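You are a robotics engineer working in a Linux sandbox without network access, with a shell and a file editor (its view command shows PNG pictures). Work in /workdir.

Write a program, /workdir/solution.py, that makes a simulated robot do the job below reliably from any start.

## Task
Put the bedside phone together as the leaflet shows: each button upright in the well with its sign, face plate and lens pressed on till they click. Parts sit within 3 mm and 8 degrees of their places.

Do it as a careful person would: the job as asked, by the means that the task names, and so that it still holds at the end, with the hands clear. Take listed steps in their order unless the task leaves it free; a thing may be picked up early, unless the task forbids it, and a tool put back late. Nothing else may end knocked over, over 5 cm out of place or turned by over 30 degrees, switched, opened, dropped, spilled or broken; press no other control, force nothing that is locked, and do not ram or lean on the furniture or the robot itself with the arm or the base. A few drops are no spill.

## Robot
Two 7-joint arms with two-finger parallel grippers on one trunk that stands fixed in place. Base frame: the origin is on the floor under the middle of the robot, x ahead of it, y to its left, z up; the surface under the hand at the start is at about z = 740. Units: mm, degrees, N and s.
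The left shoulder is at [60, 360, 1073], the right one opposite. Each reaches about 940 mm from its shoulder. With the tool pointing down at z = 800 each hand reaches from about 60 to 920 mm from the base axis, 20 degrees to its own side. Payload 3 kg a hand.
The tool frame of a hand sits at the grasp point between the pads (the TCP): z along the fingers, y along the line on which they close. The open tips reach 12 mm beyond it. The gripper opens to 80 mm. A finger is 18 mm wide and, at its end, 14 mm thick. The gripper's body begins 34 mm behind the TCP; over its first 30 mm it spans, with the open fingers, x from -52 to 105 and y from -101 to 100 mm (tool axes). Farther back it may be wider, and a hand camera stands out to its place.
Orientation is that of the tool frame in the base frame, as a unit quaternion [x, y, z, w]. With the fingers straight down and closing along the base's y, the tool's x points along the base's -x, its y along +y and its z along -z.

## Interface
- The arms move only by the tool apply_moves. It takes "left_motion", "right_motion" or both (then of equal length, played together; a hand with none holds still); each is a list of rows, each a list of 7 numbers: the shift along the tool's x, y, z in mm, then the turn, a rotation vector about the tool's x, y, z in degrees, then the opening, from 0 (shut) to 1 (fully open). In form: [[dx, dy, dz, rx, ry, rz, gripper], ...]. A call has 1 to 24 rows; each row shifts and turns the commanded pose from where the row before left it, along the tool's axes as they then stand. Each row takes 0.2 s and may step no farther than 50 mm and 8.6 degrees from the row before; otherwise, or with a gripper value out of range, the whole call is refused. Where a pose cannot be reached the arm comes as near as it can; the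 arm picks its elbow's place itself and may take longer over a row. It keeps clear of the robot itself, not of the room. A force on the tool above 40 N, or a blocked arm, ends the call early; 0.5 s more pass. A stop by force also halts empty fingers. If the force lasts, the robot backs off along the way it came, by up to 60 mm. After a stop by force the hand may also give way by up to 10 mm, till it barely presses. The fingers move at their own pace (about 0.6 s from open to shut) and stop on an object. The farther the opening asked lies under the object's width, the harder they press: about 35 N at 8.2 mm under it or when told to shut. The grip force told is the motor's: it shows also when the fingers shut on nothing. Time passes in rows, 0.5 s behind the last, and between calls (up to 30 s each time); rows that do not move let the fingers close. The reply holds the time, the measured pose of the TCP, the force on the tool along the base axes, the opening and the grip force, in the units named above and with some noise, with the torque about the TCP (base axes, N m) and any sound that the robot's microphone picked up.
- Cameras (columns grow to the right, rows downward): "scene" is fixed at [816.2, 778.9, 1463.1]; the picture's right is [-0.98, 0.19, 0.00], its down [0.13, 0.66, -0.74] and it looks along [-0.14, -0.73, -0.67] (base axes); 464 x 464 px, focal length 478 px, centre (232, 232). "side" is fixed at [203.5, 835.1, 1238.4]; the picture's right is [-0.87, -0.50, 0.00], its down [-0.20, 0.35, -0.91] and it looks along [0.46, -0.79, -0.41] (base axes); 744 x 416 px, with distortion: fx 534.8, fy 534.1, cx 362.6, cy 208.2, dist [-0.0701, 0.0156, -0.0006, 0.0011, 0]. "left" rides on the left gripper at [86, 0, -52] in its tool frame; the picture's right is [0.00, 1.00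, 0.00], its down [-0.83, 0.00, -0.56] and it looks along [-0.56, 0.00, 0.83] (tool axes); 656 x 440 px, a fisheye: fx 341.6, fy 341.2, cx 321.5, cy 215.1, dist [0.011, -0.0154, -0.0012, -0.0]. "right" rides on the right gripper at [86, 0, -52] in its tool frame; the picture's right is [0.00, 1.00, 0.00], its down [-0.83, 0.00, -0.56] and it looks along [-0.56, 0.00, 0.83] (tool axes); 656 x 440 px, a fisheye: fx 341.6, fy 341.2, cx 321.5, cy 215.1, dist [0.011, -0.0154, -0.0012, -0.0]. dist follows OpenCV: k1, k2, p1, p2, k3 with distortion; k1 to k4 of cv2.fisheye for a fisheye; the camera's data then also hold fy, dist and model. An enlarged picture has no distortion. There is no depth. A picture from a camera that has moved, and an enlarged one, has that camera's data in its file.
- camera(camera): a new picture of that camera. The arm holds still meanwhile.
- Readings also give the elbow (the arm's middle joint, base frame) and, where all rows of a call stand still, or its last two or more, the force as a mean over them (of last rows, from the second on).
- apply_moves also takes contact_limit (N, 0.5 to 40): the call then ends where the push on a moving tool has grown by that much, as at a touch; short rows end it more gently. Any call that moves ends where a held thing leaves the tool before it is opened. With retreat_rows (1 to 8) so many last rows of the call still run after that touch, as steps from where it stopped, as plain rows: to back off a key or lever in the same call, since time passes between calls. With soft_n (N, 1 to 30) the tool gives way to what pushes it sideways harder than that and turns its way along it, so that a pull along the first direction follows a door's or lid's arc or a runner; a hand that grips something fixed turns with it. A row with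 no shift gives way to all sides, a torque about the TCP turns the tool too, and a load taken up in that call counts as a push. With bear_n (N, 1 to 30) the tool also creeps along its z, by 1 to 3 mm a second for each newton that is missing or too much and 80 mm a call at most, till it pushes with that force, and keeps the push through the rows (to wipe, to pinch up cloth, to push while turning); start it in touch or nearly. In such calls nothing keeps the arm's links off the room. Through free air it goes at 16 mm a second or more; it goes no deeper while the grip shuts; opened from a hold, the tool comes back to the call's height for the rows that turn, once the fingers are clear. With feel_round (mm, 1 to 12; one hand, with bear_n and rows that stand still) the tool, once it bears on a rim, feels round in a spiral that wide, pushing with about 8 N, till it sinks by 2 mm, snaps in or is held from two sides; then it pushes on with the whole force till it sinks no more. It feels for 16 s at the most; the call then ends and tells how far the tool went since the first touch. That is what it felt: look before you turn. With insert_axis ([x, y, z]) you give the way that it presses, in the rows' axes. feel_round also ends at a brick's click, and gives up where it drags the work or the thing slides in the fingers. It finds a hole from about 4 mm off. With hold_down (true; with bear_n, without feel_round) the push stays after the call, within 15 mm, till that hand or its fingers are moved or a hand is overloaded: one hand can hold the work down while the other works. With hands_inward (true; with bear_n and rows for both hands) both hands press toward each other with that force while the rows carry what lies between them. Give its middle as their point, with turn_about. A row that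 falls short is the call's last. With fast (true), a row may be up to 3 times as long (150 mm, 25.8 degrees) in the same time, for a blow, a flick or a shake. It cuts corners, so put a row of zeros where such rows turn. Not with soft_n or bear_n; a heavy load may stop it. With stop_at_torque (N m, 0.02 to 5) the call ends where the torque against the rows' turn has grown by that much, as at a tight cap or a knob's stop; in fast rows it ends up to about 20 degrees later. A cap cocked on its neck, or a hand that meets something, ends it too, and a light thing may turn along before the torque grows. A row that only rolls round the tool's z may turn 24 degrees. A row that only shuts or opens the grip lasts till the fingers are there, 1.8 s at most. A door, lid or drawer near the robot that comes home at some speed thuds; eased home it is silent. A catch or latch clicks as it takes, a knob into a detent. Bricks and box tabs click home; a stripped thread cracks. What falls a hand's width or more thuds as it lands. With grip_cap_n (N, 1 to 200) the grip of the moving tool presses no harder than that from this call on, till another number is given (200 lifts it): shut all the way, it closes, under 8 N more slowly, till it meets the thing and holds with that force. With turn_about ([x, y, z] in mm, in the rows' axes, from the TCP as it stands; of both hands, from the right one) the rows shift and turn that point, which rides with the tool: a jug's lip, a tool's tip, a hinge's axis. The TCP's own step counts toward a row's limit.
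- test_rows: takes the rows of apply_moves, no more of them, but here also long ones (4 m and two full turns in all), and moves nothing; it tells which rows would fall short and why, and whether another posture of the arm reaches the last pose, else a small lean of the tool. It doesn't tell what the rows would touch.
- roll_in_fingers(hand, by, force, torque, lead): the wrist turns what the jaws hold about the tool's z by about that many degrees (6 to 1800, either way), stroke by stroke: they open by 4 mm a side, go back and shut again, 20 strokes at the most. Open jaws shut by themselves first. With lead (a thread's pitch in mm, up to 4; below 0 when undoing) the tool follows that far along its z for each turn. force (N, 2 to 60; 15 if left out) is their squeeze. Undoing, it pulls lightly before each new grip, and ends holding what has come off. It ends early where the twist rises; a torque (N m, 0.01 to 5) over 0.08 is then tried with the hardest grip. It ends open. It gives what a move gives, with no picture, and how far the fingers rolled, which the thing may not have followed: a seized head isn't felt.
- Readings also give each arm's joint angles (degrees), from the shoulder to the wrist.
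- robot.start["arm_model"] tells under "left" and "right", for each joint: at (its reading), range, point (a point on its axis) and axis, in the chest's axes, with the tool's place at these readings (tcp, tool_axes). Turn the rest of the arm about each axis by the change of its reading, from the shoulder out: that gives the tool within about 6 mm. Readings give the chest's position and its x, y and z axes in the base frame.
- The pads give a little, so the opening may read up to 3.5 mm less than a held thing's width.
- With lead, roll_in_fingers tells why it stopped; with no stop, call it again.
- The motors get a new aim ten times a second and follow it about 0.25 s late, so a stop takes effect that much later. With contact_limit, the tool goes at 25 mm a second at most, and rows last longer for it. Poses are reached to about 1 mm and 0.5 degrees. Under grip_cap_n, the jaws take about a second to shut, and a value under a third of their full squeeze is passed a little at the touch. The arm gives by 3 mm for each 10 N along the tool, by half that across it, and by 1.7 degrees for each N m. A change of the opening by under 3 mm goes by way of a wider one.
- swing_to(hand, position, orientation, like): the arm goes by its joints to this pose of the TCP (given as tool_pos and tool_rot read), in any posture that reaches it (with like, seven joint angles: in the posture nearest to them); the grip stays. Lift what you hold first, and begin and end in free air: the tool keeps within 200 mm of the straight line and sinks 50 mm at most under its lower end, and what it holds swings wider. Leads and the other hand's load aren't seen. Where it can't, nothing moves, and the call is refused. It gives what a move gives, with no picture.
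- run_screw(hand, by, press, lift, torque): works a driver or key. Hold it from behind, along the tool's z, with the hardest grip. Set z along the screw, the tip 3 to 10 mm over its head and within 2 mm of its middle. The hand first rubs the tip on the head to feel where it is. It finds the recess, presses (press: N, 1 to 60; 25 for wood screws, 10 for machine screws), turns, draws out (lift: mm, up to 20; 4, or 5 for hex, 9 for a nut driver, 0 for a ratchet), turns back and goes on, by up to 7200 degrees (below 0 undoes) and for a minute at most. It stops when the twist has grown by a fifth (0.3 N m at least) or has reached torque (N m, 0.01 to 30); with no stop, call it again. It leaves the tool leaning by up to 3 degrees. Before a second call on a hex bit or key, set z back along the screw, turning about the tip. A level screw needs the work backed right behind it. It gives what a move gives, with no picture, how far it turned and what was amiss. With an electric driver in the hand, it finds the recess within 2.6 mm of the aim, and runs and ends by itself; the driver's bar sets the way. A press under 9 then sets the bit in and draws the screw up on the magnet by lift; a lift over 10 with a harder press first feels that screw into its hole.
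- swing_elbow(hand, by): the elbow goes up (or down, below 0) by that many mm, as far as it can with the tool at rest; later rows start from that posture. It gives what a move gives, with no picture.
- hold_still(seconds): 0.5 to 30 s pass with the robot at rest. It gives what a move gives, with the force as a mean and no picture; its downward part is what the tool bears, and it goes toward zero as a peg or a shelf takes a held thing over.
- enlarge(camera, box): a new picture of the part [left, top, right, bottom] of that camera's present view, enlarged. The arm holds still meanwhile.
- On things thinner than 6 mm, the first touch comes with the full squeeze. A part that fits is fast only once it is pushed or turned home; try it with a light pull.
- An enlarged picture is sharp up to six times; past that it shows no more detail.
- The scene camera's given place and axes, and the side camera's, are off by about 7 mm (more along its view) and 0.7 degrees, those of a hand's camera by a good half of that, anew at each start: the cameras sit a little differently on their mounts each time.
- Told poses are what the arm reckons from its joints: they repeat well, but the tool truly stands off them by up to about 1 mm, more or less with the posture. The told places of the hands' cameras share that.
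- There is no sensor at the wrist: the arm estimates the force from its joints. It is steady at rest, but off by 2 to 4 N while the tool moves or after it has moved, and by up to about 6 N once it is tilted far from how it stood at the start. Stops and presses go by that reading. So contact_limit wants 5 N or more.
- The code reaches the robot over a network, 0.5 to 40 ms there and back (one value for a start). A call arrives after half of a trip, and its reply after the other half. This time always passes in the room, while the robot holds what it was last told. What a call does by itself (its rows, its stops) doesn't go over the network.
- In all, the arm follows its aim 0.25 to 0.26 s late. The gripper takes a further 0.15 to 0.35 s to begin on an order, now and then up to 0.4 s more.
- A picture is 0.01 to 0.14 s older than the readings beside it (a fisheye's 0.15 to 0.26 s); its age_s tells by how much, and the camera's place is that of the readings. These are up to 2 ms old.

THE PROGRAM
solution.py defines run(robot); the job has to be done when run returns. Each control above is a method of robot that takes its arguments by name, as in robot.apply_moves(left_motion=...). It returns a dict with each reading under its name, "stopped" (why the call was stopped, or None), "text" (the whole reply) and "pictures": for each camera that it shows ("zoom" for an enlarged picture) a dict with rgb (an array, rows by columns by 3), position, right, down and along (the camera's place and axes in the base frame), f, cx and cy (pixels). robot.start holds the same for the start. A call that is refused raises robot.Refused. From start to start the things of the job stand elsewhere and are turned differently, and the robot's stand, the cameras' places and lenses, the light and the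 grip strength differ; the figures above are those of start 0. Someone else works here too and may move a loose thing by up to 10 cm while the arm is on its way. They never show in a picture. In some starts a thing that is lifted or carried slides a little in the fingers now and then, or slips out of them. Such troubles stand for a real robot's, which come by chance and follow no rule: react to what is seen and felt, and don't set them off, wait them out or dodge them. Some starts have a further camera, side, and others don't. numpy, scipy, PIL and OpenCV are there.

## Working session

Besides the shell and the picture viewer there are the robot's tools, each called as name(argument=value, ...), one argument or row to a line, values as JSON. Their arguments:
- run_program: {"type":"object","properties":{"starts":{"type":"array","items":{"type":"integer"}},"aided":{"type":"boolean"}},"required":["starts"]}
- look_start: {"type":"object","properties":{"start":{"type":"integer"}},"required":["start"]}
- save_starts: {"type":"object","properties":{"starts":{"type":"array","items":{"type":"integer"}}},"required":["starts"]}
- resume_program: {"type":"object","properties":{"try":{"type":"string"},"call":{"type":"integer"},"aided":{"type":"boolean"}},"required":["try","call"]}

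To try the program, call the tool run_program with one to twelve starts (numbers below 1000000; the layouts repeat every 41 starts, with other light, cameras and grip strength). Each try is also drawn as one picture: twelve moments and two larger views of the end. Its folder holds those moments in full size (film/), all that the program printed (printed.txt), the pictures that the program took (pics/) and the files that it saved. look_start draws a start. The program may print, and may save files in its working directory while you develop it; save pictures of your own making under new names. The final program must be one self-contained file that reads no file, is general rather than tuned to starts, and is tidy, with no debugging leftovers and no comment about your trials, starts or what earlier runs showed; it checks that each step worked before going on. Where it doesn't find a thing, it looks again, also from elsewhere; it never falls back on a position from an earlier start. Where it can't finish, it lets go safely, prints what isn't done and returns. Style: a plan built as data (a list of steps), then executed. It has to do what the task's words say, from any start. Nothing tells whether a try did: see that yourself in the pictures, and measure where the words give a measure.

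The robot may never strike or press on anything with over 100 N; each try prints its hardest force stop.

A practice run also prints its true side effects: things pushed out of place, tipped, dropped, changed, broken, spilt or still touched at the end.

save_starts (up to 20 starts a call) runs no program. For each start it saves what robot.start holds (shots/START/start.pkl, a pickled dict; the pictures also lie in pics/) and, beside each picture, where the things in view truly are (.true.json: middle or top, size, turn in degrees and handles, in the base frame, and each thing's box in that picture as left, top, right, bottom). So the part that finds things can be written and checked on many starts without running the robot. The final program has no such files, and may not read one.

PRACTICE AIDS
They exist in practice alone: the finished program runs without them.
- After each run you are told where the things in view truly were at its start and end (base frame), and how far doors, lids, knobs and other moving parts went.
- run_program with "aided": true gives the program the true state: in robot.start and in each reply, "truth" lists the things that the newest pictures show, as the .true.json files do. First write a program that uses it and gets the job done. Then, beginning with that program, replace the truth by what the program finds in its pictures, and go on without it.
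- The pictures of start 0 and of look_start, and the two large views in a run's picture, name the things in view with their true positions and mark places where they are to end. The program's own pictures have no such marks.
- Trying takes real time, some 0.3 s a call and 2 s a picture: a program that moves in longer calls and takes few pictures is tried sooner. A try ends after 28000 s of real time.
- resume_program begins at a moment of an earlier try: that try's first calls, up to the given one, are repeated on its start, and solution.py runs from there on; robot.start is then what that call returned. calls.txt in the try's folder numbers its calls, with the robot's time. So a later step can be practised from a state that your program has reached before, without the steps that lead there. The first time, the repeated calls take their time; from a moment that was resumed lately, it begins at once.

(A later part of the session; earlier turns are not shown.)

```bash
cd /workdir; wc -l src/*.py; cat dev/mk; cat dev/ed.py; cat src/00_head.py src/10_geometry.py src/20_kit.py src/25_parts.py
```

```text
   23 src/00_head.py
  154 src/10_geometry.py
   28 src/20_kit.py
   75 src/25_parts.py
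  142 src/30_views.py
   92 src/35_finding.py
  108 src/37_spotting.py
  154 src/38_reading.py
  182 src/40_arm.py
  318 src/50_bench.py
  195 src/55_planning.py
  265 src/60_hands.py
   51 src/90_plan.py
 1787 total
#!/bin/bash
cd /workdir; cat src/*.py dev/w_log.py dev/t1.py > solution.py; python -c "import ast;ast.parse(open('solution.py').read())" && python -m pyflakes solution.py 2>/dev/null | head
def sub(f,a,b):
    import glob
    f,=glob.glob(f'/workdir/src/{f}*') if '/' not in str(f) else [f]
    s=open(f).read(); assert s.count(a)==1,(f,a,s.count(a)); open(f,'w').write(s.replace(a,b))
def between(f,a,b,new):
    import glob
    f,=glob.glob(f'/workdir/src/{f}*')
    s=open(f).read();i=s.index(a);j=s.index(b,i+1) if b else len(s);open(f,'w').write(s[:i]+new+s[j:])
"""Puts the bedside phone together as its leaflet shows."""

import contextlib
import functools
import itertools
from dataclasses import dataclass, replace
from typing import NamedTuple

import cv2
import numpy as np
from numpy.linalg import inv, norm
from scipy import ndimage
from scipy.optimize import least_squares
from scipy.spatial import KDTree
from scipy.spatial.transform import Rotation

UP = np.array([0.0, 0.0, 1.0])


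class Setback(Exception):
    """Something didn't go as meant; the step may be tried again."""


# ---------------------------------------------------------------- geometry

def frame(position=(0, 0, 0), yaw=0.0, pitch=0.0, roll=0.0):
    """A 4 x 4 pose from a position and turns (degrees) about z, the new y and the new x."""
    pose = np.eye(4)
    pose[:3, :3] = Rotation.from_euler("ZYX", [yaw, pitch, roll], degrees=True).as_matrix()
    pose[:3, 3] = position
    return pose


def nudge(step):
    """A pose from a shift (mm) and a rotation vector (degrees)."""
    pose = np.eye(4)
    pose[:3, :3] = cv2.Rodrigues(np.radians(np.asarray(step[3:6], float)))[0]
    pose[:3, 3] = step[:3]
    return pose


def step_of(pose):
    """The shift and rotation vector of a pose."""
    return np.r_[pose[:3, 3], Rotation.from_matrix(pose[:3, :3]).as_rotvec(degrees=True)]


def shifted(pose, x=0.0, y=0.0, z=0.0):
    """The pose moved along the axes of the robot's base."""
    moved = pose.copy()
    moved[:3, 3] += (x, y, z)
    return moved


def at_height(pose, z):
    return shifted(pose, z=z - pose[2, 3])


def carry(pose, points):
    return np.asarray(points, float) @ pose[:3, :3].T + pose[:3, 3]


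def heading(pose):
    return np.degrees(np.arctan2(pose[1, 0], pose[0, 0]))


def lean(pose):
    return np.degrees(np.arccos(np.clip(pose[2, 2], -1, 1)))


def wrap(angle, period=360.0):
    return (angle + period / 2) % period - period / 2


def unit(vectors):
    return vectors / (norm(vectors, axis=-1, keepdims=True) + 1e-12)


def ring(length, width, radius, z, x=0.0, y=0.0, inset=0.0):
    """The corners of a level rectangle with rounded corners, anticlockwise."""
    pieces = 0 if radius == 0 else 2 if radius < 3 else 8
    corners = []
    for quarter, (sx, sy) in enumerate(((1, 1), (-1, 1), (-1, -1), (1, -1))):
        for angle in np.radians(90 * quarter + np.linspace(0, 90, pieces + 1)):
            corners.append((x + sx * (length / 2 - radius) + (radius - inset) * np.cos(angle),
                            y + sy * (width / 2 - radius) + (radius - inset) * np.sin(angle), z))
    corners = np.array(corners)
    return corners[norm(corners - np.roll(corners, 1, 0), axis=1) > 1e-6]


class Solid:
    """A convex body: rings of equally many corners, stacked from the bottom up."""

    def __init__(self, *rings):
        self.rings = np.array(rings)
        along = np.roll(self.rings, -1, 1) - self.rings
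        self.sides = unit(np.cross(along[:-1], np.diff(self.rings, axis=0)))
        self.normals = np.vstack([self.sides.reshape(-1, 3), -UP, UP])
        anchors = np.vstack([self.rings[:-1].reshape(-1, 3), self.rings[0, 0], self.rings[-1, 0]])
        self.offsets = (self.normals * anchors).sum(1)

    def edges(self):
        """Each edge as its two ends and the normals of its two faces."""
        levels, count = self.rings.shape[:2]
        faces = np.concatenate([[[-UP] * count], self.sides, [[UP] * count]])
        for level, k in itertools.product(range(levels), range(count)):
            corner = self.rings[level, k]
            yield corner, self.rings[level, (k + 1) % count], faces[level, k], faces[level + 1, k]
            if level + 1 < levels:
                yield corner, self.rings[level + 1, k], self.sides[level, k - 1], self.sides[level, k]

    def distance(self, points):
        return (points @ self.normals.T - self.offsets).max(-1)

    def hides(self, points, eye, margin):
        """Which points the body, grown by the margin, hides from the eye."""
        room = self.offsets + margin - points @ self.normals.T
        rate = (eye - points) @ self.normals.T
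        crossing = room / np.where(np.abs(rate) < 1e-9, 1e-9, rate)
        enters = np.where(rate <= -1e-9, crossing, 0).max(1).clip(0)
        leaves = np.where(rate > -1e-9, crossing, 1).min(1).clip(None, 1)
        return enters < leaves


def block(length, width, radius, bottom, top, bevel=0.0, x=0.0, y=0.0):
    """An upright prism with rounded corners and a bevelled top."""
    rings = [ring(length, width, radius, bottom, x, y), ring(length, width, radius, top - bevel, x, y)]
    if bevel:
        rings.append(ring(length, width, radius, top, x, y, bevel))
    return Solid(*rings)


class Shape:
    """Solids and the rims of openings, with points spread along all their edges."""

    def __init__(self, solids, rims=(), spacing=1.0):
        self.solids, self.rims, self.spacing = solids, rims, spacing
        self.corners = np.vstack([solid.rings.reshape(-1, 3) for solid in solids])
        self.middle = (self.corners.min(0) + self.corners.max(0)) / 2
        self.size = np.ptp(self.corners, axis=0)
        edges = [edge for solid in solids for edge in solid.edges()]
        edges += [(a, b, UP, -UP) for rim in rims for a, b in zip(rim, np.roll(rim, -1, 0))]
        rows = []
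        for a, b, one, other in edges:
            count = max(1, round(norm(b - a) / spacing))
            rows += [(a + (b - a) * (k + 0.5) / count, unit(b - a), one, other) for k in range(count)]
        self.points, self.tangents, self.one_face, self.other_face = np.transpose(rows, (1, 0, 2))
        self.sharp = (self.one_face * self.other_face).sum(1) < np.where(np.abs(self.tangents[:, 2]) < 0.1, 0.8, 0.3)

    def distance(self, pose, points):
        local = carry(inv(pose), points)
        return np.min([solid.distance(local) for solid in self.solids], axis=0)

    def hides(self, pose, points, eye, margin):
        back = inv(pose)
        points, eye = carry(back, points), carry(back, eye)
        return np.any([solid.hides(points, eye, margin) for solid in self.solids], axis=0)

    def outline(self, pose, view, screens=()):
        """Points and directions, in the shape's own frame, of the edges that a view shows."""
        sight = carry(inv(pose), view.eye) - self.points
        one, other = (sight * self.one_face).sum(1) > 0, (sight * self.other_face).sum(1) > 0
        index = np.flatnonzero((one != other) | (one & self.sharp))
        index = index[view.shows(carry(pose, self.points[index]))]
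        for shape, place, margin in [(self, pose, -0.03), *screens]:
            index = index[~shape.hides(place, carry(pose, self.points[index]), view.eye, margin)]
        return self.points[index], self.tangents[index]


def bottom(shape, pose):
    return carry(pose, shape.corners)[:, 2].min()


def span_of(shape, pose, margin):
    """Points that take in a shape and a margin round it."""
    return carry(pose, shape.corners + margin * unit(shape.corners - shape.middle))


# ---------------------------------------------------------------- the kit
# Every part has its origin in the middle of its underside, x toward the top of the phone and z up.

DECK = 30.0
WELL_FLOOR = 20.0
KEY_ROWS = {58: ("red", "green", "blue"), -2: "123", -26: "456", -50: "789", -74: "*0#"}
# The outer wells of a row are filled first, while the fingers still have room beside them.
WELLS = {signs[column]: (x, -8 - 28 * column) for x, signs in KEY_ROWS.items() for column in (0, 2, 1)}
PLATE_PLACE = (-9, -36)
CRADLE_Y = 64

BASE = Shape([block(206, 200, 0, 0, DECK), block(7.4, 30, 1.1, DECK, DECK + 6.3, 0.7, 90.4, -36)],
             [ring(19, 23, 1, DECK, *well) for well in WELLS.values()]
             + [ring(54.4, 54.4, 7.2, DECK, 68, CRADLE_Y), ring(50.4, 46.4, 7.2, DECK, -68, CRADLE_Y),
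                ring(13, 13, 1, DECK, 25, CRADLE_Y), ring(37.4, 37.4, 18.7, DECK, -14, CRADLE_Y)], 2.0)
HOLLOWS = Shape([Solid(rim - 12 * UP, rim + 12 * UP) for rim in BASE.rims], spacing=30.0)
BUTTON = Shape([block(18, 22, 1.2, 1.2, 9.5), block(15, 19, 2, 9.5, 22.1, 1.4)])
PLATE = Shape([block(170, 100, 0, 0, 3), block(16, 90, 1.8, 3, 17.4, 1.4, 37)],
              [ring(16.9, 20.9, 2, 3, x - PLATE_PLACE[0], y - PLATE_PLACE[1]) for x, y in WELLS.values()], 2.0)
LENS = Shape([block(14.8, 37.8, 0, 0, 11.8)])
SOUNDER = Shape([block(36, 36, 18, 1.2, 20, 1)])
PLUNGER = Shape([block(12, 12, 1.4, 1.2, 25, 1.2)])
HANDSET = Shape([block(51.6, 51.6, 12, 3, 23.7, x=68), block(47.6, 43.6, 12, 3, 23.7, x=-68),
                 block(180, 38, 14.5, 24, 40, 5)], spacing=2.0)
LEAFLET = Shape([Solid(ring(0.5, 426, 0, 0), ring(0.5, 426, 0, 267, 142))], spacing=4.0)
EASEL = Shape([Solid(ring(170, 440, 0, 0, 82), ring(10, 440, 0, 275, 148))], spacing=30.0)


@dataclass(frozen=True, eq=False)
class Kind:
    """How parts of one shape are handled."""

    shape: Shape
    period: float    # the turn (degrees) after which the shape looks the same
    handle: tuple    # the middle of the top of what the fingers take
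    depth: float     # how far the fingertips reach down from there
    widths: dict     # its width between the fingers, by the hand's yaw to it
    entry: float     # how far above its seat it begins to go in
    drop: float = 0  # how far above its seat it may be let go
    nip: float = 0   # a lesser depth, for seats beside which the fingers have no room
    side: int = 90   # how far it leans when it lies on its side

    @property
    def large(self):
        return self.shape.size[0] > 100


KEY = Kind(BUTTON, 180, (0, 0, 22.1), 9.5, {0: 19, 90: 15}, 10, 7, 5.5, 97)
SHEET = Kind(PLATE, 360, (37, 0, 17.4), 9, {90: 16}, 12.1, 6)
CAP = Kind(LENS, 180, (0, 0, 11.8), 8, {0: 37.8}, 6.3)
DISC = Kind(SOUNDER, 30, (0, 0, 20), 8, dict.fromkeys(range(0, 180, 30), 36), 10)
PEG = Kind(PLUNGER, 90, (0, 0, 25), 9, {0: 12, 90: 12}, 12)
RECEIVER = Kind(HANDSET, 360, (4, 0, 40), 17, {0: 38}, 7.5)


@dataclass(eq=False)
class Part:
    """One part of the kit and what is known of it."""

    name: str
    kind: Kind
    seat: tuple                # its place on the base
    period: float              # the turn (degrees) after which it is right again
    paint: str = "grey"
    pose: np.ndarray = None    # where it was last seen
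    trail: list = None         # if it is lost: the poses that it last had
    seated: bool = False

    @property
    def shape(self):
        return self.kind.shape

    @property
    def seats(self):
        return [frame(self.seat, yaw) for yaw in range(0, 360, self.period)]

    @property
    def lost_at(self):
        return np.mean([carry(pose, self.shape.middle) for pose in self.trail], axis=0)

    def lose(self, *trail):
        self.pose, self.trail, self.seated = None, trail, False


def kit():
    parts = [Part(sign, KEY, (*well, WELL_FLOOR), 360 if sign.isdigit() else 180, sign if sign.isalpha() else "grey")
             for sign, well in WELLS.items()]
    parts += [Part("face plate", SHEET, (*PLATE_PLACE, DECK), 360),
              Part("lens", CAP, (90.4, -36, DECK), 180, "orange"),
              Part("sounder", DISC, (-14, CRADLE_Y, 20), 30),
              Part("plunger", PEG, (25, CRADLE_Y, 18), 90, "yellow"),
              Part("handset", RECEIVER, (0, CRADLE_Y, 22.5), 360)]
    return {part.name: part for part in parts}


@functools.lru_cache(maxsize=2)
def assembly(*parts):
    """The base with parts in their seats, as one shape."""
    pieces = [(BASE, (0, 0, 0))] + [(part.shape, part.seat) for part in parts]
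    return Shape([Solid(*solid.rings + seat) for shape, seat in pieces for solid in shape.solids],
                 [rim + seat for shape, seat in pieces for rim in shape.rims], 2.0)
```

```bash
cd /workdir; cat src/40_arm.py src/50_bench.py
```

```text
# ---------------------------------------------------------------- the arms
# A hand's pose is its tool frame turned over: z points up the fingers, x away from the camera.

TURN_OVER = np.diag([-1.0, 1.0, -1.0, 1.0])
UPPER_ARM, FOREARM, FOREARM_BEND = 326.6, 392.8, 12.1
EASY_SPAN = 705.0
WRIST_OFFSET, HAND_LENGTH = 88.0, 207.0
ROLL_MIDDLE, ROLL_RANGE = 45.0, 164.0
FULL_OPENING = 80.0
TIP = 12.2
MAX_ROWS = 24
HAND_BODY = Shape([Solid(ring(46, 202, 0, 34), ring(62, 206, 0, 125)), block(26, 70, 0, 58, 102, x=41),
                   Solid(ring(8, 30, 0, 44, -96), ring(40, 30, 0, 60, -92), ring(40, 30, 0, 85, -92)),
                   block(110, 110, 0, 110, 300)], spacing=8.0)
PADS = Shape([Solid(*(ring(width, thick, 0, z, 0, side * (FULL_OPENING + thick) / 2)
                      for width, thick, z in ((11.2, 9, -TIP), (17.5, 9, -9.1), (17.5, 8.6, 5.8))))
              for side in (-1, 1)], spacing=0.25)


@functools.lru_cache(maxsize=None)
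def fingers(opening):
    solids = []
    for side in (-1, 1):
        y = side * (opening / 2 + 7)
        solids.append(block(18, 14, 0, -TIP, 7, y=y))
        solids.append(Solid(ring(18, 9, 0, 7, 0, y + 5 * side), ring(22, 14, 0, 34, 0, y + 16 * side)))
    return Shape(solids, spacing=3.0)


HAND_POINTS = np.vstack([HAND_BODY.points[::3], fingers(80).corners])


class Arm:
    """One arm with its gripper and hand camera."""

    def __init__(self, robot, name):
        self.robot, self.name, self.reply = robot, name, robot.start
        self.side = 1 if name == "left" else -1
        self.shoulder = np.add(robot.start["chest position"], robot.start["arm_model"][name]["point"][0])
        self.aim, self.grip = self.pose, FULL_OPENING
        self.mount = np.zeros(7)
        self.finder = View(robot.start["pictures"][name])
        self.camera = inv(self.pose) @ self.finder.told
        self.base, self.parked = None, False
        self.clicked = False
        self.trail = []

    @property
    def pose(self):
        tool = frame(self.reply[self.name + "_tool_pos"])
        tool[:3, :3] = Rotation.from_quat(self.reply[self.name + "_tool_rot"]).as_matrix()
        return tool @ TURN_OVER

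    @property
    def opening(self):
        return self.reply[self.name + "_opening"]

    @property
    def screen(self):
        return fingers(round(self.opening)), self.pose, 1.0

    @property
    def twisted(self):
        """Whether the shoulder has turned over, which leaves its joints little room."""
        return np.abs(self.reply[self.name + "_joint angles"])[[0, 2]].max() > 95

    def untwist(self):
        """Swings the arm back into its usual posture, high over the table's edge. Returns whether that worked."""
        home = frame((540, self.side * 400, 1020))
        self.move((shifted(self.aim, x=-40, z=max(0, 950 - self.aim[2, 3])), 30), (home, 44))
        with contextlib.suppress(Setback):
            self.reply = self.ask("swing_to", hand=self.name, position=home[:3, 3].tolist(), orientation=[0, 1, 0, 0],
                                  like=[0, 0, 0, 130, 0, 55, 0])
            self.aim = self.pose
        LOG("untwist", self.twisted)
        return not self.twisted

    def stretch(self, pose):
        """The shoulder as seen from the wrist: in the hand's axes, how far across them, and how far in all."""
        back = (self.shoulder - pose[:3, 3]) @ pose[:3, :3] - HAND_LENGTH * UP
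        out = norm(back[:2]) - WRIST_OFFSET
        return back, out, np.hypot(out, back[2])

    def strain(self, pose):
        """0 for a comfortable pose, more near the arm's limits, infinite beyond them."""
        back, out, span = self.stretch(pose)
        if not 250 < span < UPPER_ARM + FOREARM:
            return np.inf
        corner = np.arccos((FOREARM ** 2 + span ** 2 - UPPER_ARM ** 2) / (2 * FOREARM * span))
        bend = np.degrees(np.arctan2(out, back[2]) - corner) - FOREARM_BEND
        roll = wrap(np.degrees(np.arctan2(-back[1], -back[0])) - self.side * ROLL_MIDDLE)
        sway = np.degrees(np.arcsin(abs(unit(np.cross(pose[:3, 3] - self.shoulder, pose[:3, 2]))[2])))
        room = np.array([(UPPER_ARM + FOREARM - 2 - span) / 30, (bend - 5) / 20,
                         (ROLL_RANGE - 10 - sway / 2 - abs(roll)) / 15, (50 - sway) / 40])
        return np.inf if room.min() < 0 else (np.clip(1 - room, 0, 1) ** 2).sum()

    def angles(self, pose):
        """Yaw, pitch and roll of a pose, the yaw unwound to where the wrist can turn."""
        angles = Rotation.from_matrix(pose[:3, :3]).as_euler("ZYX", degrees=True)
        away = pose[:3, 3] - self.shoulder
        middle = np.degrees(np.arctan2(away[1], away[0])) - self.side * ROLL_MIDDLE
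        return np.r_[middle + wrap(angles[0] - middle), angles[1:]]

    def way(self, start, end, stride, turn=8.0):
        """Poses from start to end, a stride (mm) and a turn (degrees) apart, drawn in where the arm is too short."""
        first, last = (np.r_[pose[:3, 3], self.angles(pose)] for pose in (start, end))
        count = int(np.ceil(max(1, norm((last - first)[:3]) / stride, norm((last - first)[3:]) / turn)))
        poses = [frame(stop[:3], *stop[3:]) for stop in np.linspace(first, last, count + 1)[1:]]
        longest = max(EASY_SPAN, self.stretch(start)[2], self.stretch(end)[2]) + 0.5
        for pose in poses:
            while (excess := self.stretch(pose)[2] - longest) > 0.01:
                pose[:3, 3] += excess * unit((self.shoulder - pose[:3, 3]) * (1, 1, 0))
        if max(norm((b - a)[:3, 3]) for a, b in zip([start] + poses, poses)) > 1.1 * stride:
            return self.way(start, end, stride, turn * 0.7)
        return poses

    def ask(self, control, **arguments):
        """Uses one of the robot's controls and listens for a click."""
        try:
            reply = getattr(self.robot, control)(**arguments)
        except self.robot.Refused as refusal:
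            raise Setback(str(refusal)) from refusal
        self.clicked |= any(sound in str(reply.get("heard")) for sound in ("snap", "click"))
        return reply

    def move(self, *legs, rest=2, **options):
        """Goes through legs, each a pose and a stride per row. Returns why it stopped early, or None."""
        poses = [self.aim]
        for pose, stride in legs:
            poses += [] if np.allclose(pose, poses[-1]) else self.way(poses[-1], pose, stride)
        poses += [poses[-1]] * rest
        for first in range(0, len(poses) - 1, MAX_ROWS):
            piece = poses[first:first + MAX_ROWS + 1]
            rows = [[*step_of(TURN_OVER @ inv(a) @ b @ TURN_OVER).round(4).tolist(), self.grip / FULL_OPENING]
                    for a, b in zip(piece, piece[1:])]
            self.reply = self.ask("apply_moves", **{self.name + "_motion": rows}, **options)
            self.aim = piece[-1]
            if self.reply["stopped"]:
                break
        self.trail = poses[:np.argmin([norm(step_of(inv(pose) @ self.pose)) for pose in poses])] + [self.pose]
        miss = step_of(inv(self.aim) @ self.pose)
        lost = self.reply["stopped"] or norm(miss[:3]) > 4
        self.aim = self.aim @ nudge(miss if lost else miss / 2)
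        return self.reply["stopped"]

        self.grip = min(opening, FULL_OPENING)
        self.move(rest=3)

    def picture(self):
        return View(self.ask("camera", camera=self.name)["pictures"][self.name], self.mount)

    def close_up(self, points):
        """An enlarged picture that takes in the points as far as the camera sees them."""
        self.finder.told = self.pose @ self.camera
        self.finder.set_mount(self.mount)
        size = np.array(self.finder.rgb.shape[1::-1])
        pixels = np.clip(self.finder.project(points), 0, size)
        half = np.maximum(np.ptp(pixels, axis=0) / 2, 40)
        middle = np.clip((pixels.min(0) + pixels.max(0)) / 2, half, size - half)
        box = np.r_[middle - half, middle + half].round().astype(int).tolist()
        return View(self.ask("enlarge", camera=self.name, box=box)["pictures"]["zoom"], self.mount)

    def viewpoint(self, target, distance, slant=10.0, yaw=0.0):
        """A pose that looks at the target at a slant from upright, or from as near to there as the arm reaches."""
        forward = carry(frame(yaw=yaw), (1, 0, 0))
        eye = target + distance * (np.cos(np.radians(slant)) * UP - np.sin(np.radians(slant)) * forward)
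        outward = unit((target - self.shoulder) * (1, 1, 0))
        for shift in sorted(range(-400, 200, 20), key=abs):
            sight = target - eye - shift * outward
            pitch = np.clip(25 - np.degrees(np.arctan2(sight @ forward, -sight[2])), -25, 35)
            pose = frame(eye + shift * outward, yaw, pitch) @ frame(-self.camera[:3, 3])
            if self.strain(pose) < 0.5:
                return pose
        return None


def around(point, radius):
    """Points that span a ball."""
    return point + radius * np.vstack([np.eye(3), -np.eye(3), unit(ring(2, 2, 0, 0))])


# ---------------------------------------------------------------- the bench
# A place is a part's pose in the frame of the phone's base. Each arm keeps its own pose of the base,
# as its camera sees it. An angle of view is a distance, a slant from upright and a yaw.

TABLE_GUESS = 740.0
TILES = ((-130, 0), (-130, 320), (90, 320), (-130, -320), (90, -320))
ANGLES = ((420, 10, 0), (380, 28, -35), (400, 20, 50))
CLOSE_ANGLES = ((260, 28, -35), (260, 25, 40), (260, 25, -110), (260, 5, 0))
CALIBRATION_ANGLES = ((300, 20, 0), (260, 25, -100), (260, 0, -175), (210, 45, -20))
IN_SEAT = (1, 1, 1, 1, 1, 2)
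JITTER = grid(4.5, 4.5, 1.5).reshape(-1, 3)


def is_seat(place):
    return place[2, 3] > 15 and lean(place) < 0.01


class Bench:
    """What is known of the table and the things on it, and the ways to move over it and look at it."""

    def __init__(self, robot):
        self.arms = [Arm(robot, name) for name in ("left", "right")]
        self.parts = kit()
        self.base = self.leaflet = None
        self.maps = []
        self.unnamed = []
        self.strangers = np.empty((0, 3))

    @property
    def phone(self):
        return assembly(*(part for part in self.parts.values() if part.seated))

    def stands(self, pose):
        """Whether a pose is upright on the table."""
        return lean(pose) < 5 and abs(pose[2, 3] - self.base[2, 3]) < 5

    def loose(self, but=None):
        """(shape, pose) of all parts that are known to lie about."""
        return self.unnamed + [(part.shape, part.pose) for part in self.parts.values()
                               if part is not but and part.pose is not None and not part.seated]

    def bodies(self, base, but=None):
        """(shape, pose) of the base, then of all parts whose places are known."""
        seated = [part for part in self.parts.values() if part.seated and part is not but]
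        return [(BASE, base)] + [(part.shape, base @ frame(part.seat)) for part in seated] + self.loose(but)

    def screens(self, arm, but=None):
        """What may hide edges from an arm's camera."""
        return [arm.screen] + [(shape, pose, -0.3 if shape is BASE else 1) for shape, pose in self.bodies(arm.base, but)]

    def clearance(self, shape, pose, base, but=None):
        """About how far a shape stays from the table and from all that stands on it."""
        points = carry(pose, shape.points)
        gaps = [points[:, 2].min() - base[2, 3], EASEL.distance(self.leaflet, points).min()]
        for other, place in self.bodies(base, but):
            if shape.distance(pose, carry(place, other.middle)) < norm(other.size) / 2 + 10:
                gaps += [other.distance(place, points).min(), shape.distance(pose, carry(place, other.corners)).min()]
        return min(gaps)

    def on_table(self, points):
        return np.any([chart.marks(chart.table, points) for chart in self.maps], axis=0).all()

    # ---- moving

    def park(self, arm):
        if not arm.parked:
            self.travel(arm, frame((620, arm.side * 540, 1000)), alone=False)
            arm.parked = True

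    def travel(self, arm, goal, load=None, alone=True):
        """Takes a hand up, over all things and round the leaflet to a goal. load: the points of what it holds."""
        if alone:
            self.park(self.arms[arm is self.arms[0]])
        arm.parked = False
        points = HAND_POINTS if load is None else np.vstack([HAND_POINTS, load])
        table = TABLE_GUESS if self.base is None else self.base[2, 3]
        floor = table + (75 if load is None else 54 + np.ptp(load) / 12)
        ends = [shifted(pose, z=max(0, floor - carry(pose, points)[:, 2].min())) for pose in (arm.aim, goal)]
        stops = ends
        for limit in (60, 0, -60, -120) if self.base is not None else ():
            path = [pose for a, b in zip(stops, stops[1:]) for pose in arm.way(a, b, 30)]
            gaps = [EASEL.distance(self.leaflet, carry(pose, points)).min() for pose in ends + path]
            if min(gaps) >= min(15, gaps[0] - 2, gaps[1] - 2):
                break
            stops = [ends[0], *(shifted(end, x=min(0, self.base[0, 3] + limit - end[0, 3])) for end in ends), ends[1]]
        pace = 44 if load is None else 25
        trouble = arm.move((stops[0], pace / 2), *((stop, pace) for stop in stops[1:]), (goal, pace / 2))
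        if load is None and arm.twisted and arm.untwist():
            self.travel(arm, goal, alone=alone)
        elif trouble or norm((arm.pose - goal)[:3, 3]) > 10:
            raise Setback(trouble or f"the {arm.name} hand didn't get where it was sent")

    def look_from(self, arms, target, distance, slant, yaw):
        """Takes the camera that is best placed to look at a target. Returns its arm."""
        for arm in sorted(arms, key=lambda arm: norm(target - arm.shoulder) + 150 * arm.parked):
            pose = arm.viewpoint(target, distance, slant, yaw * arm.side)
            if pose is not None and EASEL.distance(self.leaflet, carry(pose, HAND_POINTS)).min() > 15:
                arm.grip = FULL_OPENING
                self.travel(arm, pose)
                return arm
        return None

    # ---- getting to know the base and the cameras

    def find_base(self):
        for arm, place, pitch in ((self.arms[0], (520, 80, 1110), 5), (self.arms[1], (500, -80, 1150), 0),
                                  (self.arms[0], (420, 200, 1200), 5)):
            self.travel(arm, frame(place, 0, pitch))
            for rough in spot_base(arm.picture(), TABLE_GUESS):
                base, share = find_base(arm.close_up(carry(rough, ring(280, 280, 0, DECK))), rough, 35)
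                if share > 0.55:
                    self.base = frame(base[:3, 3], heading(base))
                    self.leaflet = self.base @ frame((BASE.size[0] / 2, 0, 0))
                    return
        raise Setback("the base wasn't found")

    def calibrate(self, name):
        """Finds how a hand's camera is mounted, from the base seen from several sides and from the hand's own pads."""
        arm, = (arm for arm in self.arms if arm.name == name)
        sightings, base = [], self.base
        for angle in CALIBRATION_ANGLES:
            if self.look_from([arm], carry(base, (0, 0, DECK)), *angle):
                view = arm.close_up(carry(base, ring(240, 240, 0, DECK)))
                seen, share = find_base(view, base, 12 if sightings else 25)
                if share > 0.5:
                    arm.mount, base = calibrate(sightings := sightings + [(view, seen)])
                    sightings = [(view, fit(view, BASE, base, LOOSE, 1.5).pose) for view, _ in sightings]
        if len(sightings) < 2:
            raise Setback(f"the {name} camera doesn't see the base")
        self.travel(arm, base @ frame((-130, 0, 150)))
        view = arm.close_up(carry(arm.pose, 1.15 * PADS.corners))
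        shifts = itertools.product((-2, 0, 2), (-2, 0, 2), range(-8, 9, 2))
        pads, share = best(fit(view, PADS, shifted(arm.pose, *shift), (5, 5, 5, 1, 0, 1), 3.0) for shift in shifts)
        arm.mount, arm.base = calibrate(sightings, [(view, PADS, pads, arm.pose)] if share > 0.3 else [])
        LOG("cal", len(sightings), share, arm.base[:3, 3])
        self.base = arm.base

    def find_leaflet(self):
        """Finds the leaflet behind the base. Till then the hands keep off all that lies behind the base."""
        for angle in ((470, 30, 0), (450, 20, -25), (430, 40, 20)):
            if arm := self.look_from(self.arms, carry(self.base, (150, 0, 20)), *angle):
                rough = arm.base @ frame((150, 0, 0))
                view = arm.close_up(carry(rough, ring(200, 680, 0, 40, 30)))
                found = best(search(view, LEAFLET, [rough @ frame(yaw=yaw) for yaw in range(-10, 11)], 140, 3,
                                    screens=[(BASE, arm.base, 1), (fingers(80), arm.pose, 5)]))
                LOG("leaflet", found.share, step_of(inv(arm.base) @ found.pose)[[0, 1, 5]])
                if found.share > 0.5:
                    self.leaflet = found.pose
                    return

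    def follow_base(self, arm, seen, place=np.eye(4)):
        """Takes over where an arm sees the base round a place, if that has moved."""
        before, now = arm.base @ place, seen @ place
        shift = frame((*now[:2, 3], 0), heading(now)) @ inv(frame((*before[:2, 3], 0), heading(before)))
        if norm((now - before)[:2, 3]) > 1.7 or abs(heading(shift)) > 1:
            LOG("follow", step_of(inv(arm.base) @ shift @ arm.base)[[0, 1, 5]])
            for holder in (self, *self.arms):
                holder.base = shift @ holder.base

    def check_base(self):
        """Looks whether the base has moved, and follows it."""
        for angle in (CALIBRATION_ANGLES[0], *ANGLES[1:]):
            if arm := self.look_from(self.arms, carry(self.base, (0, 0, DECK)), *angle):
                view = arm.close_up(carry(arm.base, ring(340, 340, 0, DECK)))
                for radius, pitch, turns in ((16, 2, range(-4, 5)), (120, 4, range(-30, 31, 2))):
                    poses = [arm.base @ frame(yaw=turn) for turn in turns]
                    found = best(search(view, self.phone, poses, radius, pitch, 2, [arm.screen], (50, 50, 2, 0, 0, 9)))
                    LOG("rebase", found.share)
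                    if found.share > 0.45:
                        self.follow_base(arm, found.pose)
                        return

    # ---- finding the parts

    def missing(self):
        return [part for part in self.parts.values() if part.pose is None]

    def forget_unnamed(self, point):
        self.unnamed = [(shape, pose) for shape, pose in self.unnamed if shape.distance(pose, point) > 5]

    def note_small(self, arm, point, screens):
        """Looks closely at a point on the table and enters the part that stands there. Returns whether one does."""
        view = arm.close_up(around(point, 40))
        kind, (pose, share) = small_part_at(view, point, arm.base[2, 3], screens)
        if share < 0.5:
            return False
        name, pose = name_of(view, kind, pose)
        LOG("note", name, share)
        self.forget_unnamed(carry(pose, kind.shape.middle))
        if name is None or self.parts[name].seated or share < 0.6:
            self.unnamed.append((kind.shape, pose))
            return False
        self.parts[name].pose = pose
        return True

    def note_large(self, arm, view, part, rough, screens):
        """Enters a large part if it lies on the table near a rough pose and it is clear which way round."""
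        rough = frame((*view.slide(rough[:3, 3], arm.base[2, 3] + part.shape.middle[2])[:2], arm.base[2, 3]), heading(rough))
        ends = large_part_at(view, part.shape, rough, screens)
        if best(ends).share > 0.33:
            close = arm.close_up(span_of(part.shape, best(ends).pose, 25))
            found, reverse = large_part_at(close, part.shape, best(ends).pose, screens)
            lead = found.share - reverse.share
            LOG("large", ends[0].share, ends[1].share, found.share, reverse.share)
            clear = lead > max(0.01, 0.08 - abs(ends[0].share - ends[1].share) / 2)
            if found.share > 0.42 and clear and close.shows(carry(found.pose, part.shape.corners)).all():
                part.pose = found.pose

    def scan(self, middle, angle, thorough):
        """Enters the parts that stand on the table round a point. Returns the spots that it couldn't tell."""
        arm = self.look_from(self.arms, middle, *angle)
        if arm is None:
            return []
        table = arm.base[2, 3]
        view = arm.close_up(middle + ring(380, 400, 60, 0) * angle[0] / 420)
        screens = [(BASE, arm.base, 3), (fingers(80), arm.pose, 3), (EASEL, self.leaflet, 0)]
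        chart = TableMap(view, np.r_[middle[:2], table], 250, screens)
        self.maps.append(chart)
        for part in self.missing():
            for rough in chart.slabs(part.shape, part.kind is RECEIVER) if part.kind.large else ():
                if part.pose is None:
                    self.note_large(arm, view, part, rough, screens)
        untold = []
        for point, radius, length in sorted(chart.spots(), key=lambda spot: spot[2]):
            known = any(part.shape.distance(part.pose, view.slide(point, carry(part.pose, part.shape.middle)[2])) < 8
                        for part in self.parts.values() if part.pose is not None)
            likely = radius > 4 and length < 48
            wanted = any(not part.kind.large for part in self.missing())
            if wanted and not known and (likely or thorough) and view.shows(around(point, 15)).all():
                if not self.note_small(arm, point, screens) and likely:
                    untold.append(point)
        return untold

    def survey(self):
        """Looks over the whole table, from other sides too while parts are missing."""
        for turn, angle in enumerate(ANGLES):
            for _, pose in list(self.unnamed):
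                if self.missing():
                    self.scan(pose[:3, 3], (260, *angle[1:]), False)
            for tile in TILES:
                if self.missing() or len(self.maps) < len(TILES):
                    self.scan(carry(self.base, (*tile, 0)), angle, turn == 2)

    def note_strangers(self):
        """Enters what else stands on the table, as tall as it may be, so that the hands keep off it."""
        points = np.vstack([self.strangers] + [chart.strangers(self.bodies(self.base)) for chart in self.maps])
        points = points[~np.any([chart.marks(chart.bare, points) for chart in self.maps], axis=0)]
        self.strangers = np.vstack([points + rise * UP for rise in (3, 23, 43)])

    def enter(self, arm, part, pose):
        """Enters where an arm sees a part, and whether that is in its seat."""
        misses = [step_of(inv(arm.base @ seat) @ pose) for seat in part.seats]
        part.pose, part.seated = pose, any(norm(miss[:3]) < 3.5 and norm(miss[3:]) < 5 for miss in misses)

    def check_place(self, arm, part, place):
        """Looks whether a part rests at a place, and enters it there or as lost."""
        expected, screens = arm.base @ place, self.screens(arm, part)
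        view, freedom = arm.close_up(span_of(part.shape, expected, 25)), IN_SEAT if is_seat(place) else FLAT
        pose, share = best(fit(view, part.shape, shifted(expected, *shift), freedom, 2.0, screens) for shift in JITTER)
        LOG("seat", part, arm, view, (pose, share), expected)
        part.lose(expected)
        if share > (0.42 if part.kind.large else 0.6):
            self.enter(arm, part, pose)

    def look_round(self, part, poses, radius):
        """Looks from two sides for a fallen part near some poses, and enters it if it is there."""
        region = np.vstack([span_of(part.shape, pose, radius + 10) for pose in poses[::1 + len(poses) // 40]])
        arms, views = self.arms, []
        for distance, *angle in CLOSE_ANGLES:
            if len(views) < 2 and (arm := self.look_from(arms, region.mean(0), distance + 80 * part.kind.large, *angle)):
                arms, views = [arm], views + [arm.close_up(region)]
        if len(views) < 2:
            return
        arm, screens = arms[0], self.screens(arms[0])[1:]
        found = best(each for each in locate(*views, part.shape, poses, radius, screens)
                     if not buried(part.shape, inv(arm.base) @ each.pose))
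        likely = found
        if not part.kind.large and BASE.distance(arm.base, region.mean(0) - 10 * UP) > 5:
            likely = lying_at(*views, part.kind, region.mean(0), arm.base[2, 3], screens)
        elif part.kind is KEY:
            likely = tipped_at(*views, region.mean(0), arm.base, screens)
        found = likely if likely.share > found.share - 0.1 else found
        LOG("fallen", part, views, arm, *found, poses)
        if found.share > 0.49 and (named := name_of(views[0], part.kind, found.pose))[0] in (part.name, None):
            self.enter(arm, part, named[1])

    def find_fallen(self, part, angle, spots):
        """Looks for a part that may lie anyhow: on the base, under the way it was carried, or at spots on the table."""
        if part.kind.large:
            self.look_round(part, landings(part, self.base[2, 3]), 20)
            return
        if BASE.distance(self.base, part.lost_at) < 150 and (
                arm := self.look_from(self.arms, carry(self.base, (0, 0, DECK)), 300, angle[1] - 8, angle[2])):
            view = arm.close_up(carry(arm.base, ring(240, 240, 0, DECK)))
            lamp = LENS, arm.base @ frame(self.parts["lens"].seat)
            spots = spots + spots_on_base(view, arm.base, part.paint, [lamp, *self.bodies(arm.base)[1:]])
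        for point in sorted(spots, key=lambda spot: norm(spot - part.lost_at))[:4]:
            if part.pose is None:
                self.forget_unnamed(point)
                self.look_round(part, tumbles(part.kind, point), 12)

    def find(self, part):
        """Looks for a part in its seat, then round where it was lost, then everywhere."""
        seat = carry(self.base, part.seat)
        for angle in ANGLES if part.trail else ():
            if part.pose is None and norm(part.trail[-1][:2, 3] - seat[:2]) < 30:
                if arm := self.look_from(self.arms, seat, 260, *angle[1:]):
                    self.check_place(arm, part, frame(part.seat))
            if part.pose is None:
                spots = self.scan(np.r_[part.lost_at[:2], self.base[2, 3]], angle, angle is not ANGLES[0])
                if part.pose is None:
                    self.find_fallen(part, angle, spots)
        if part.pose is None:
            self.survey()
        if part.pose is None:
            raise Setback("it wasn't found")
```

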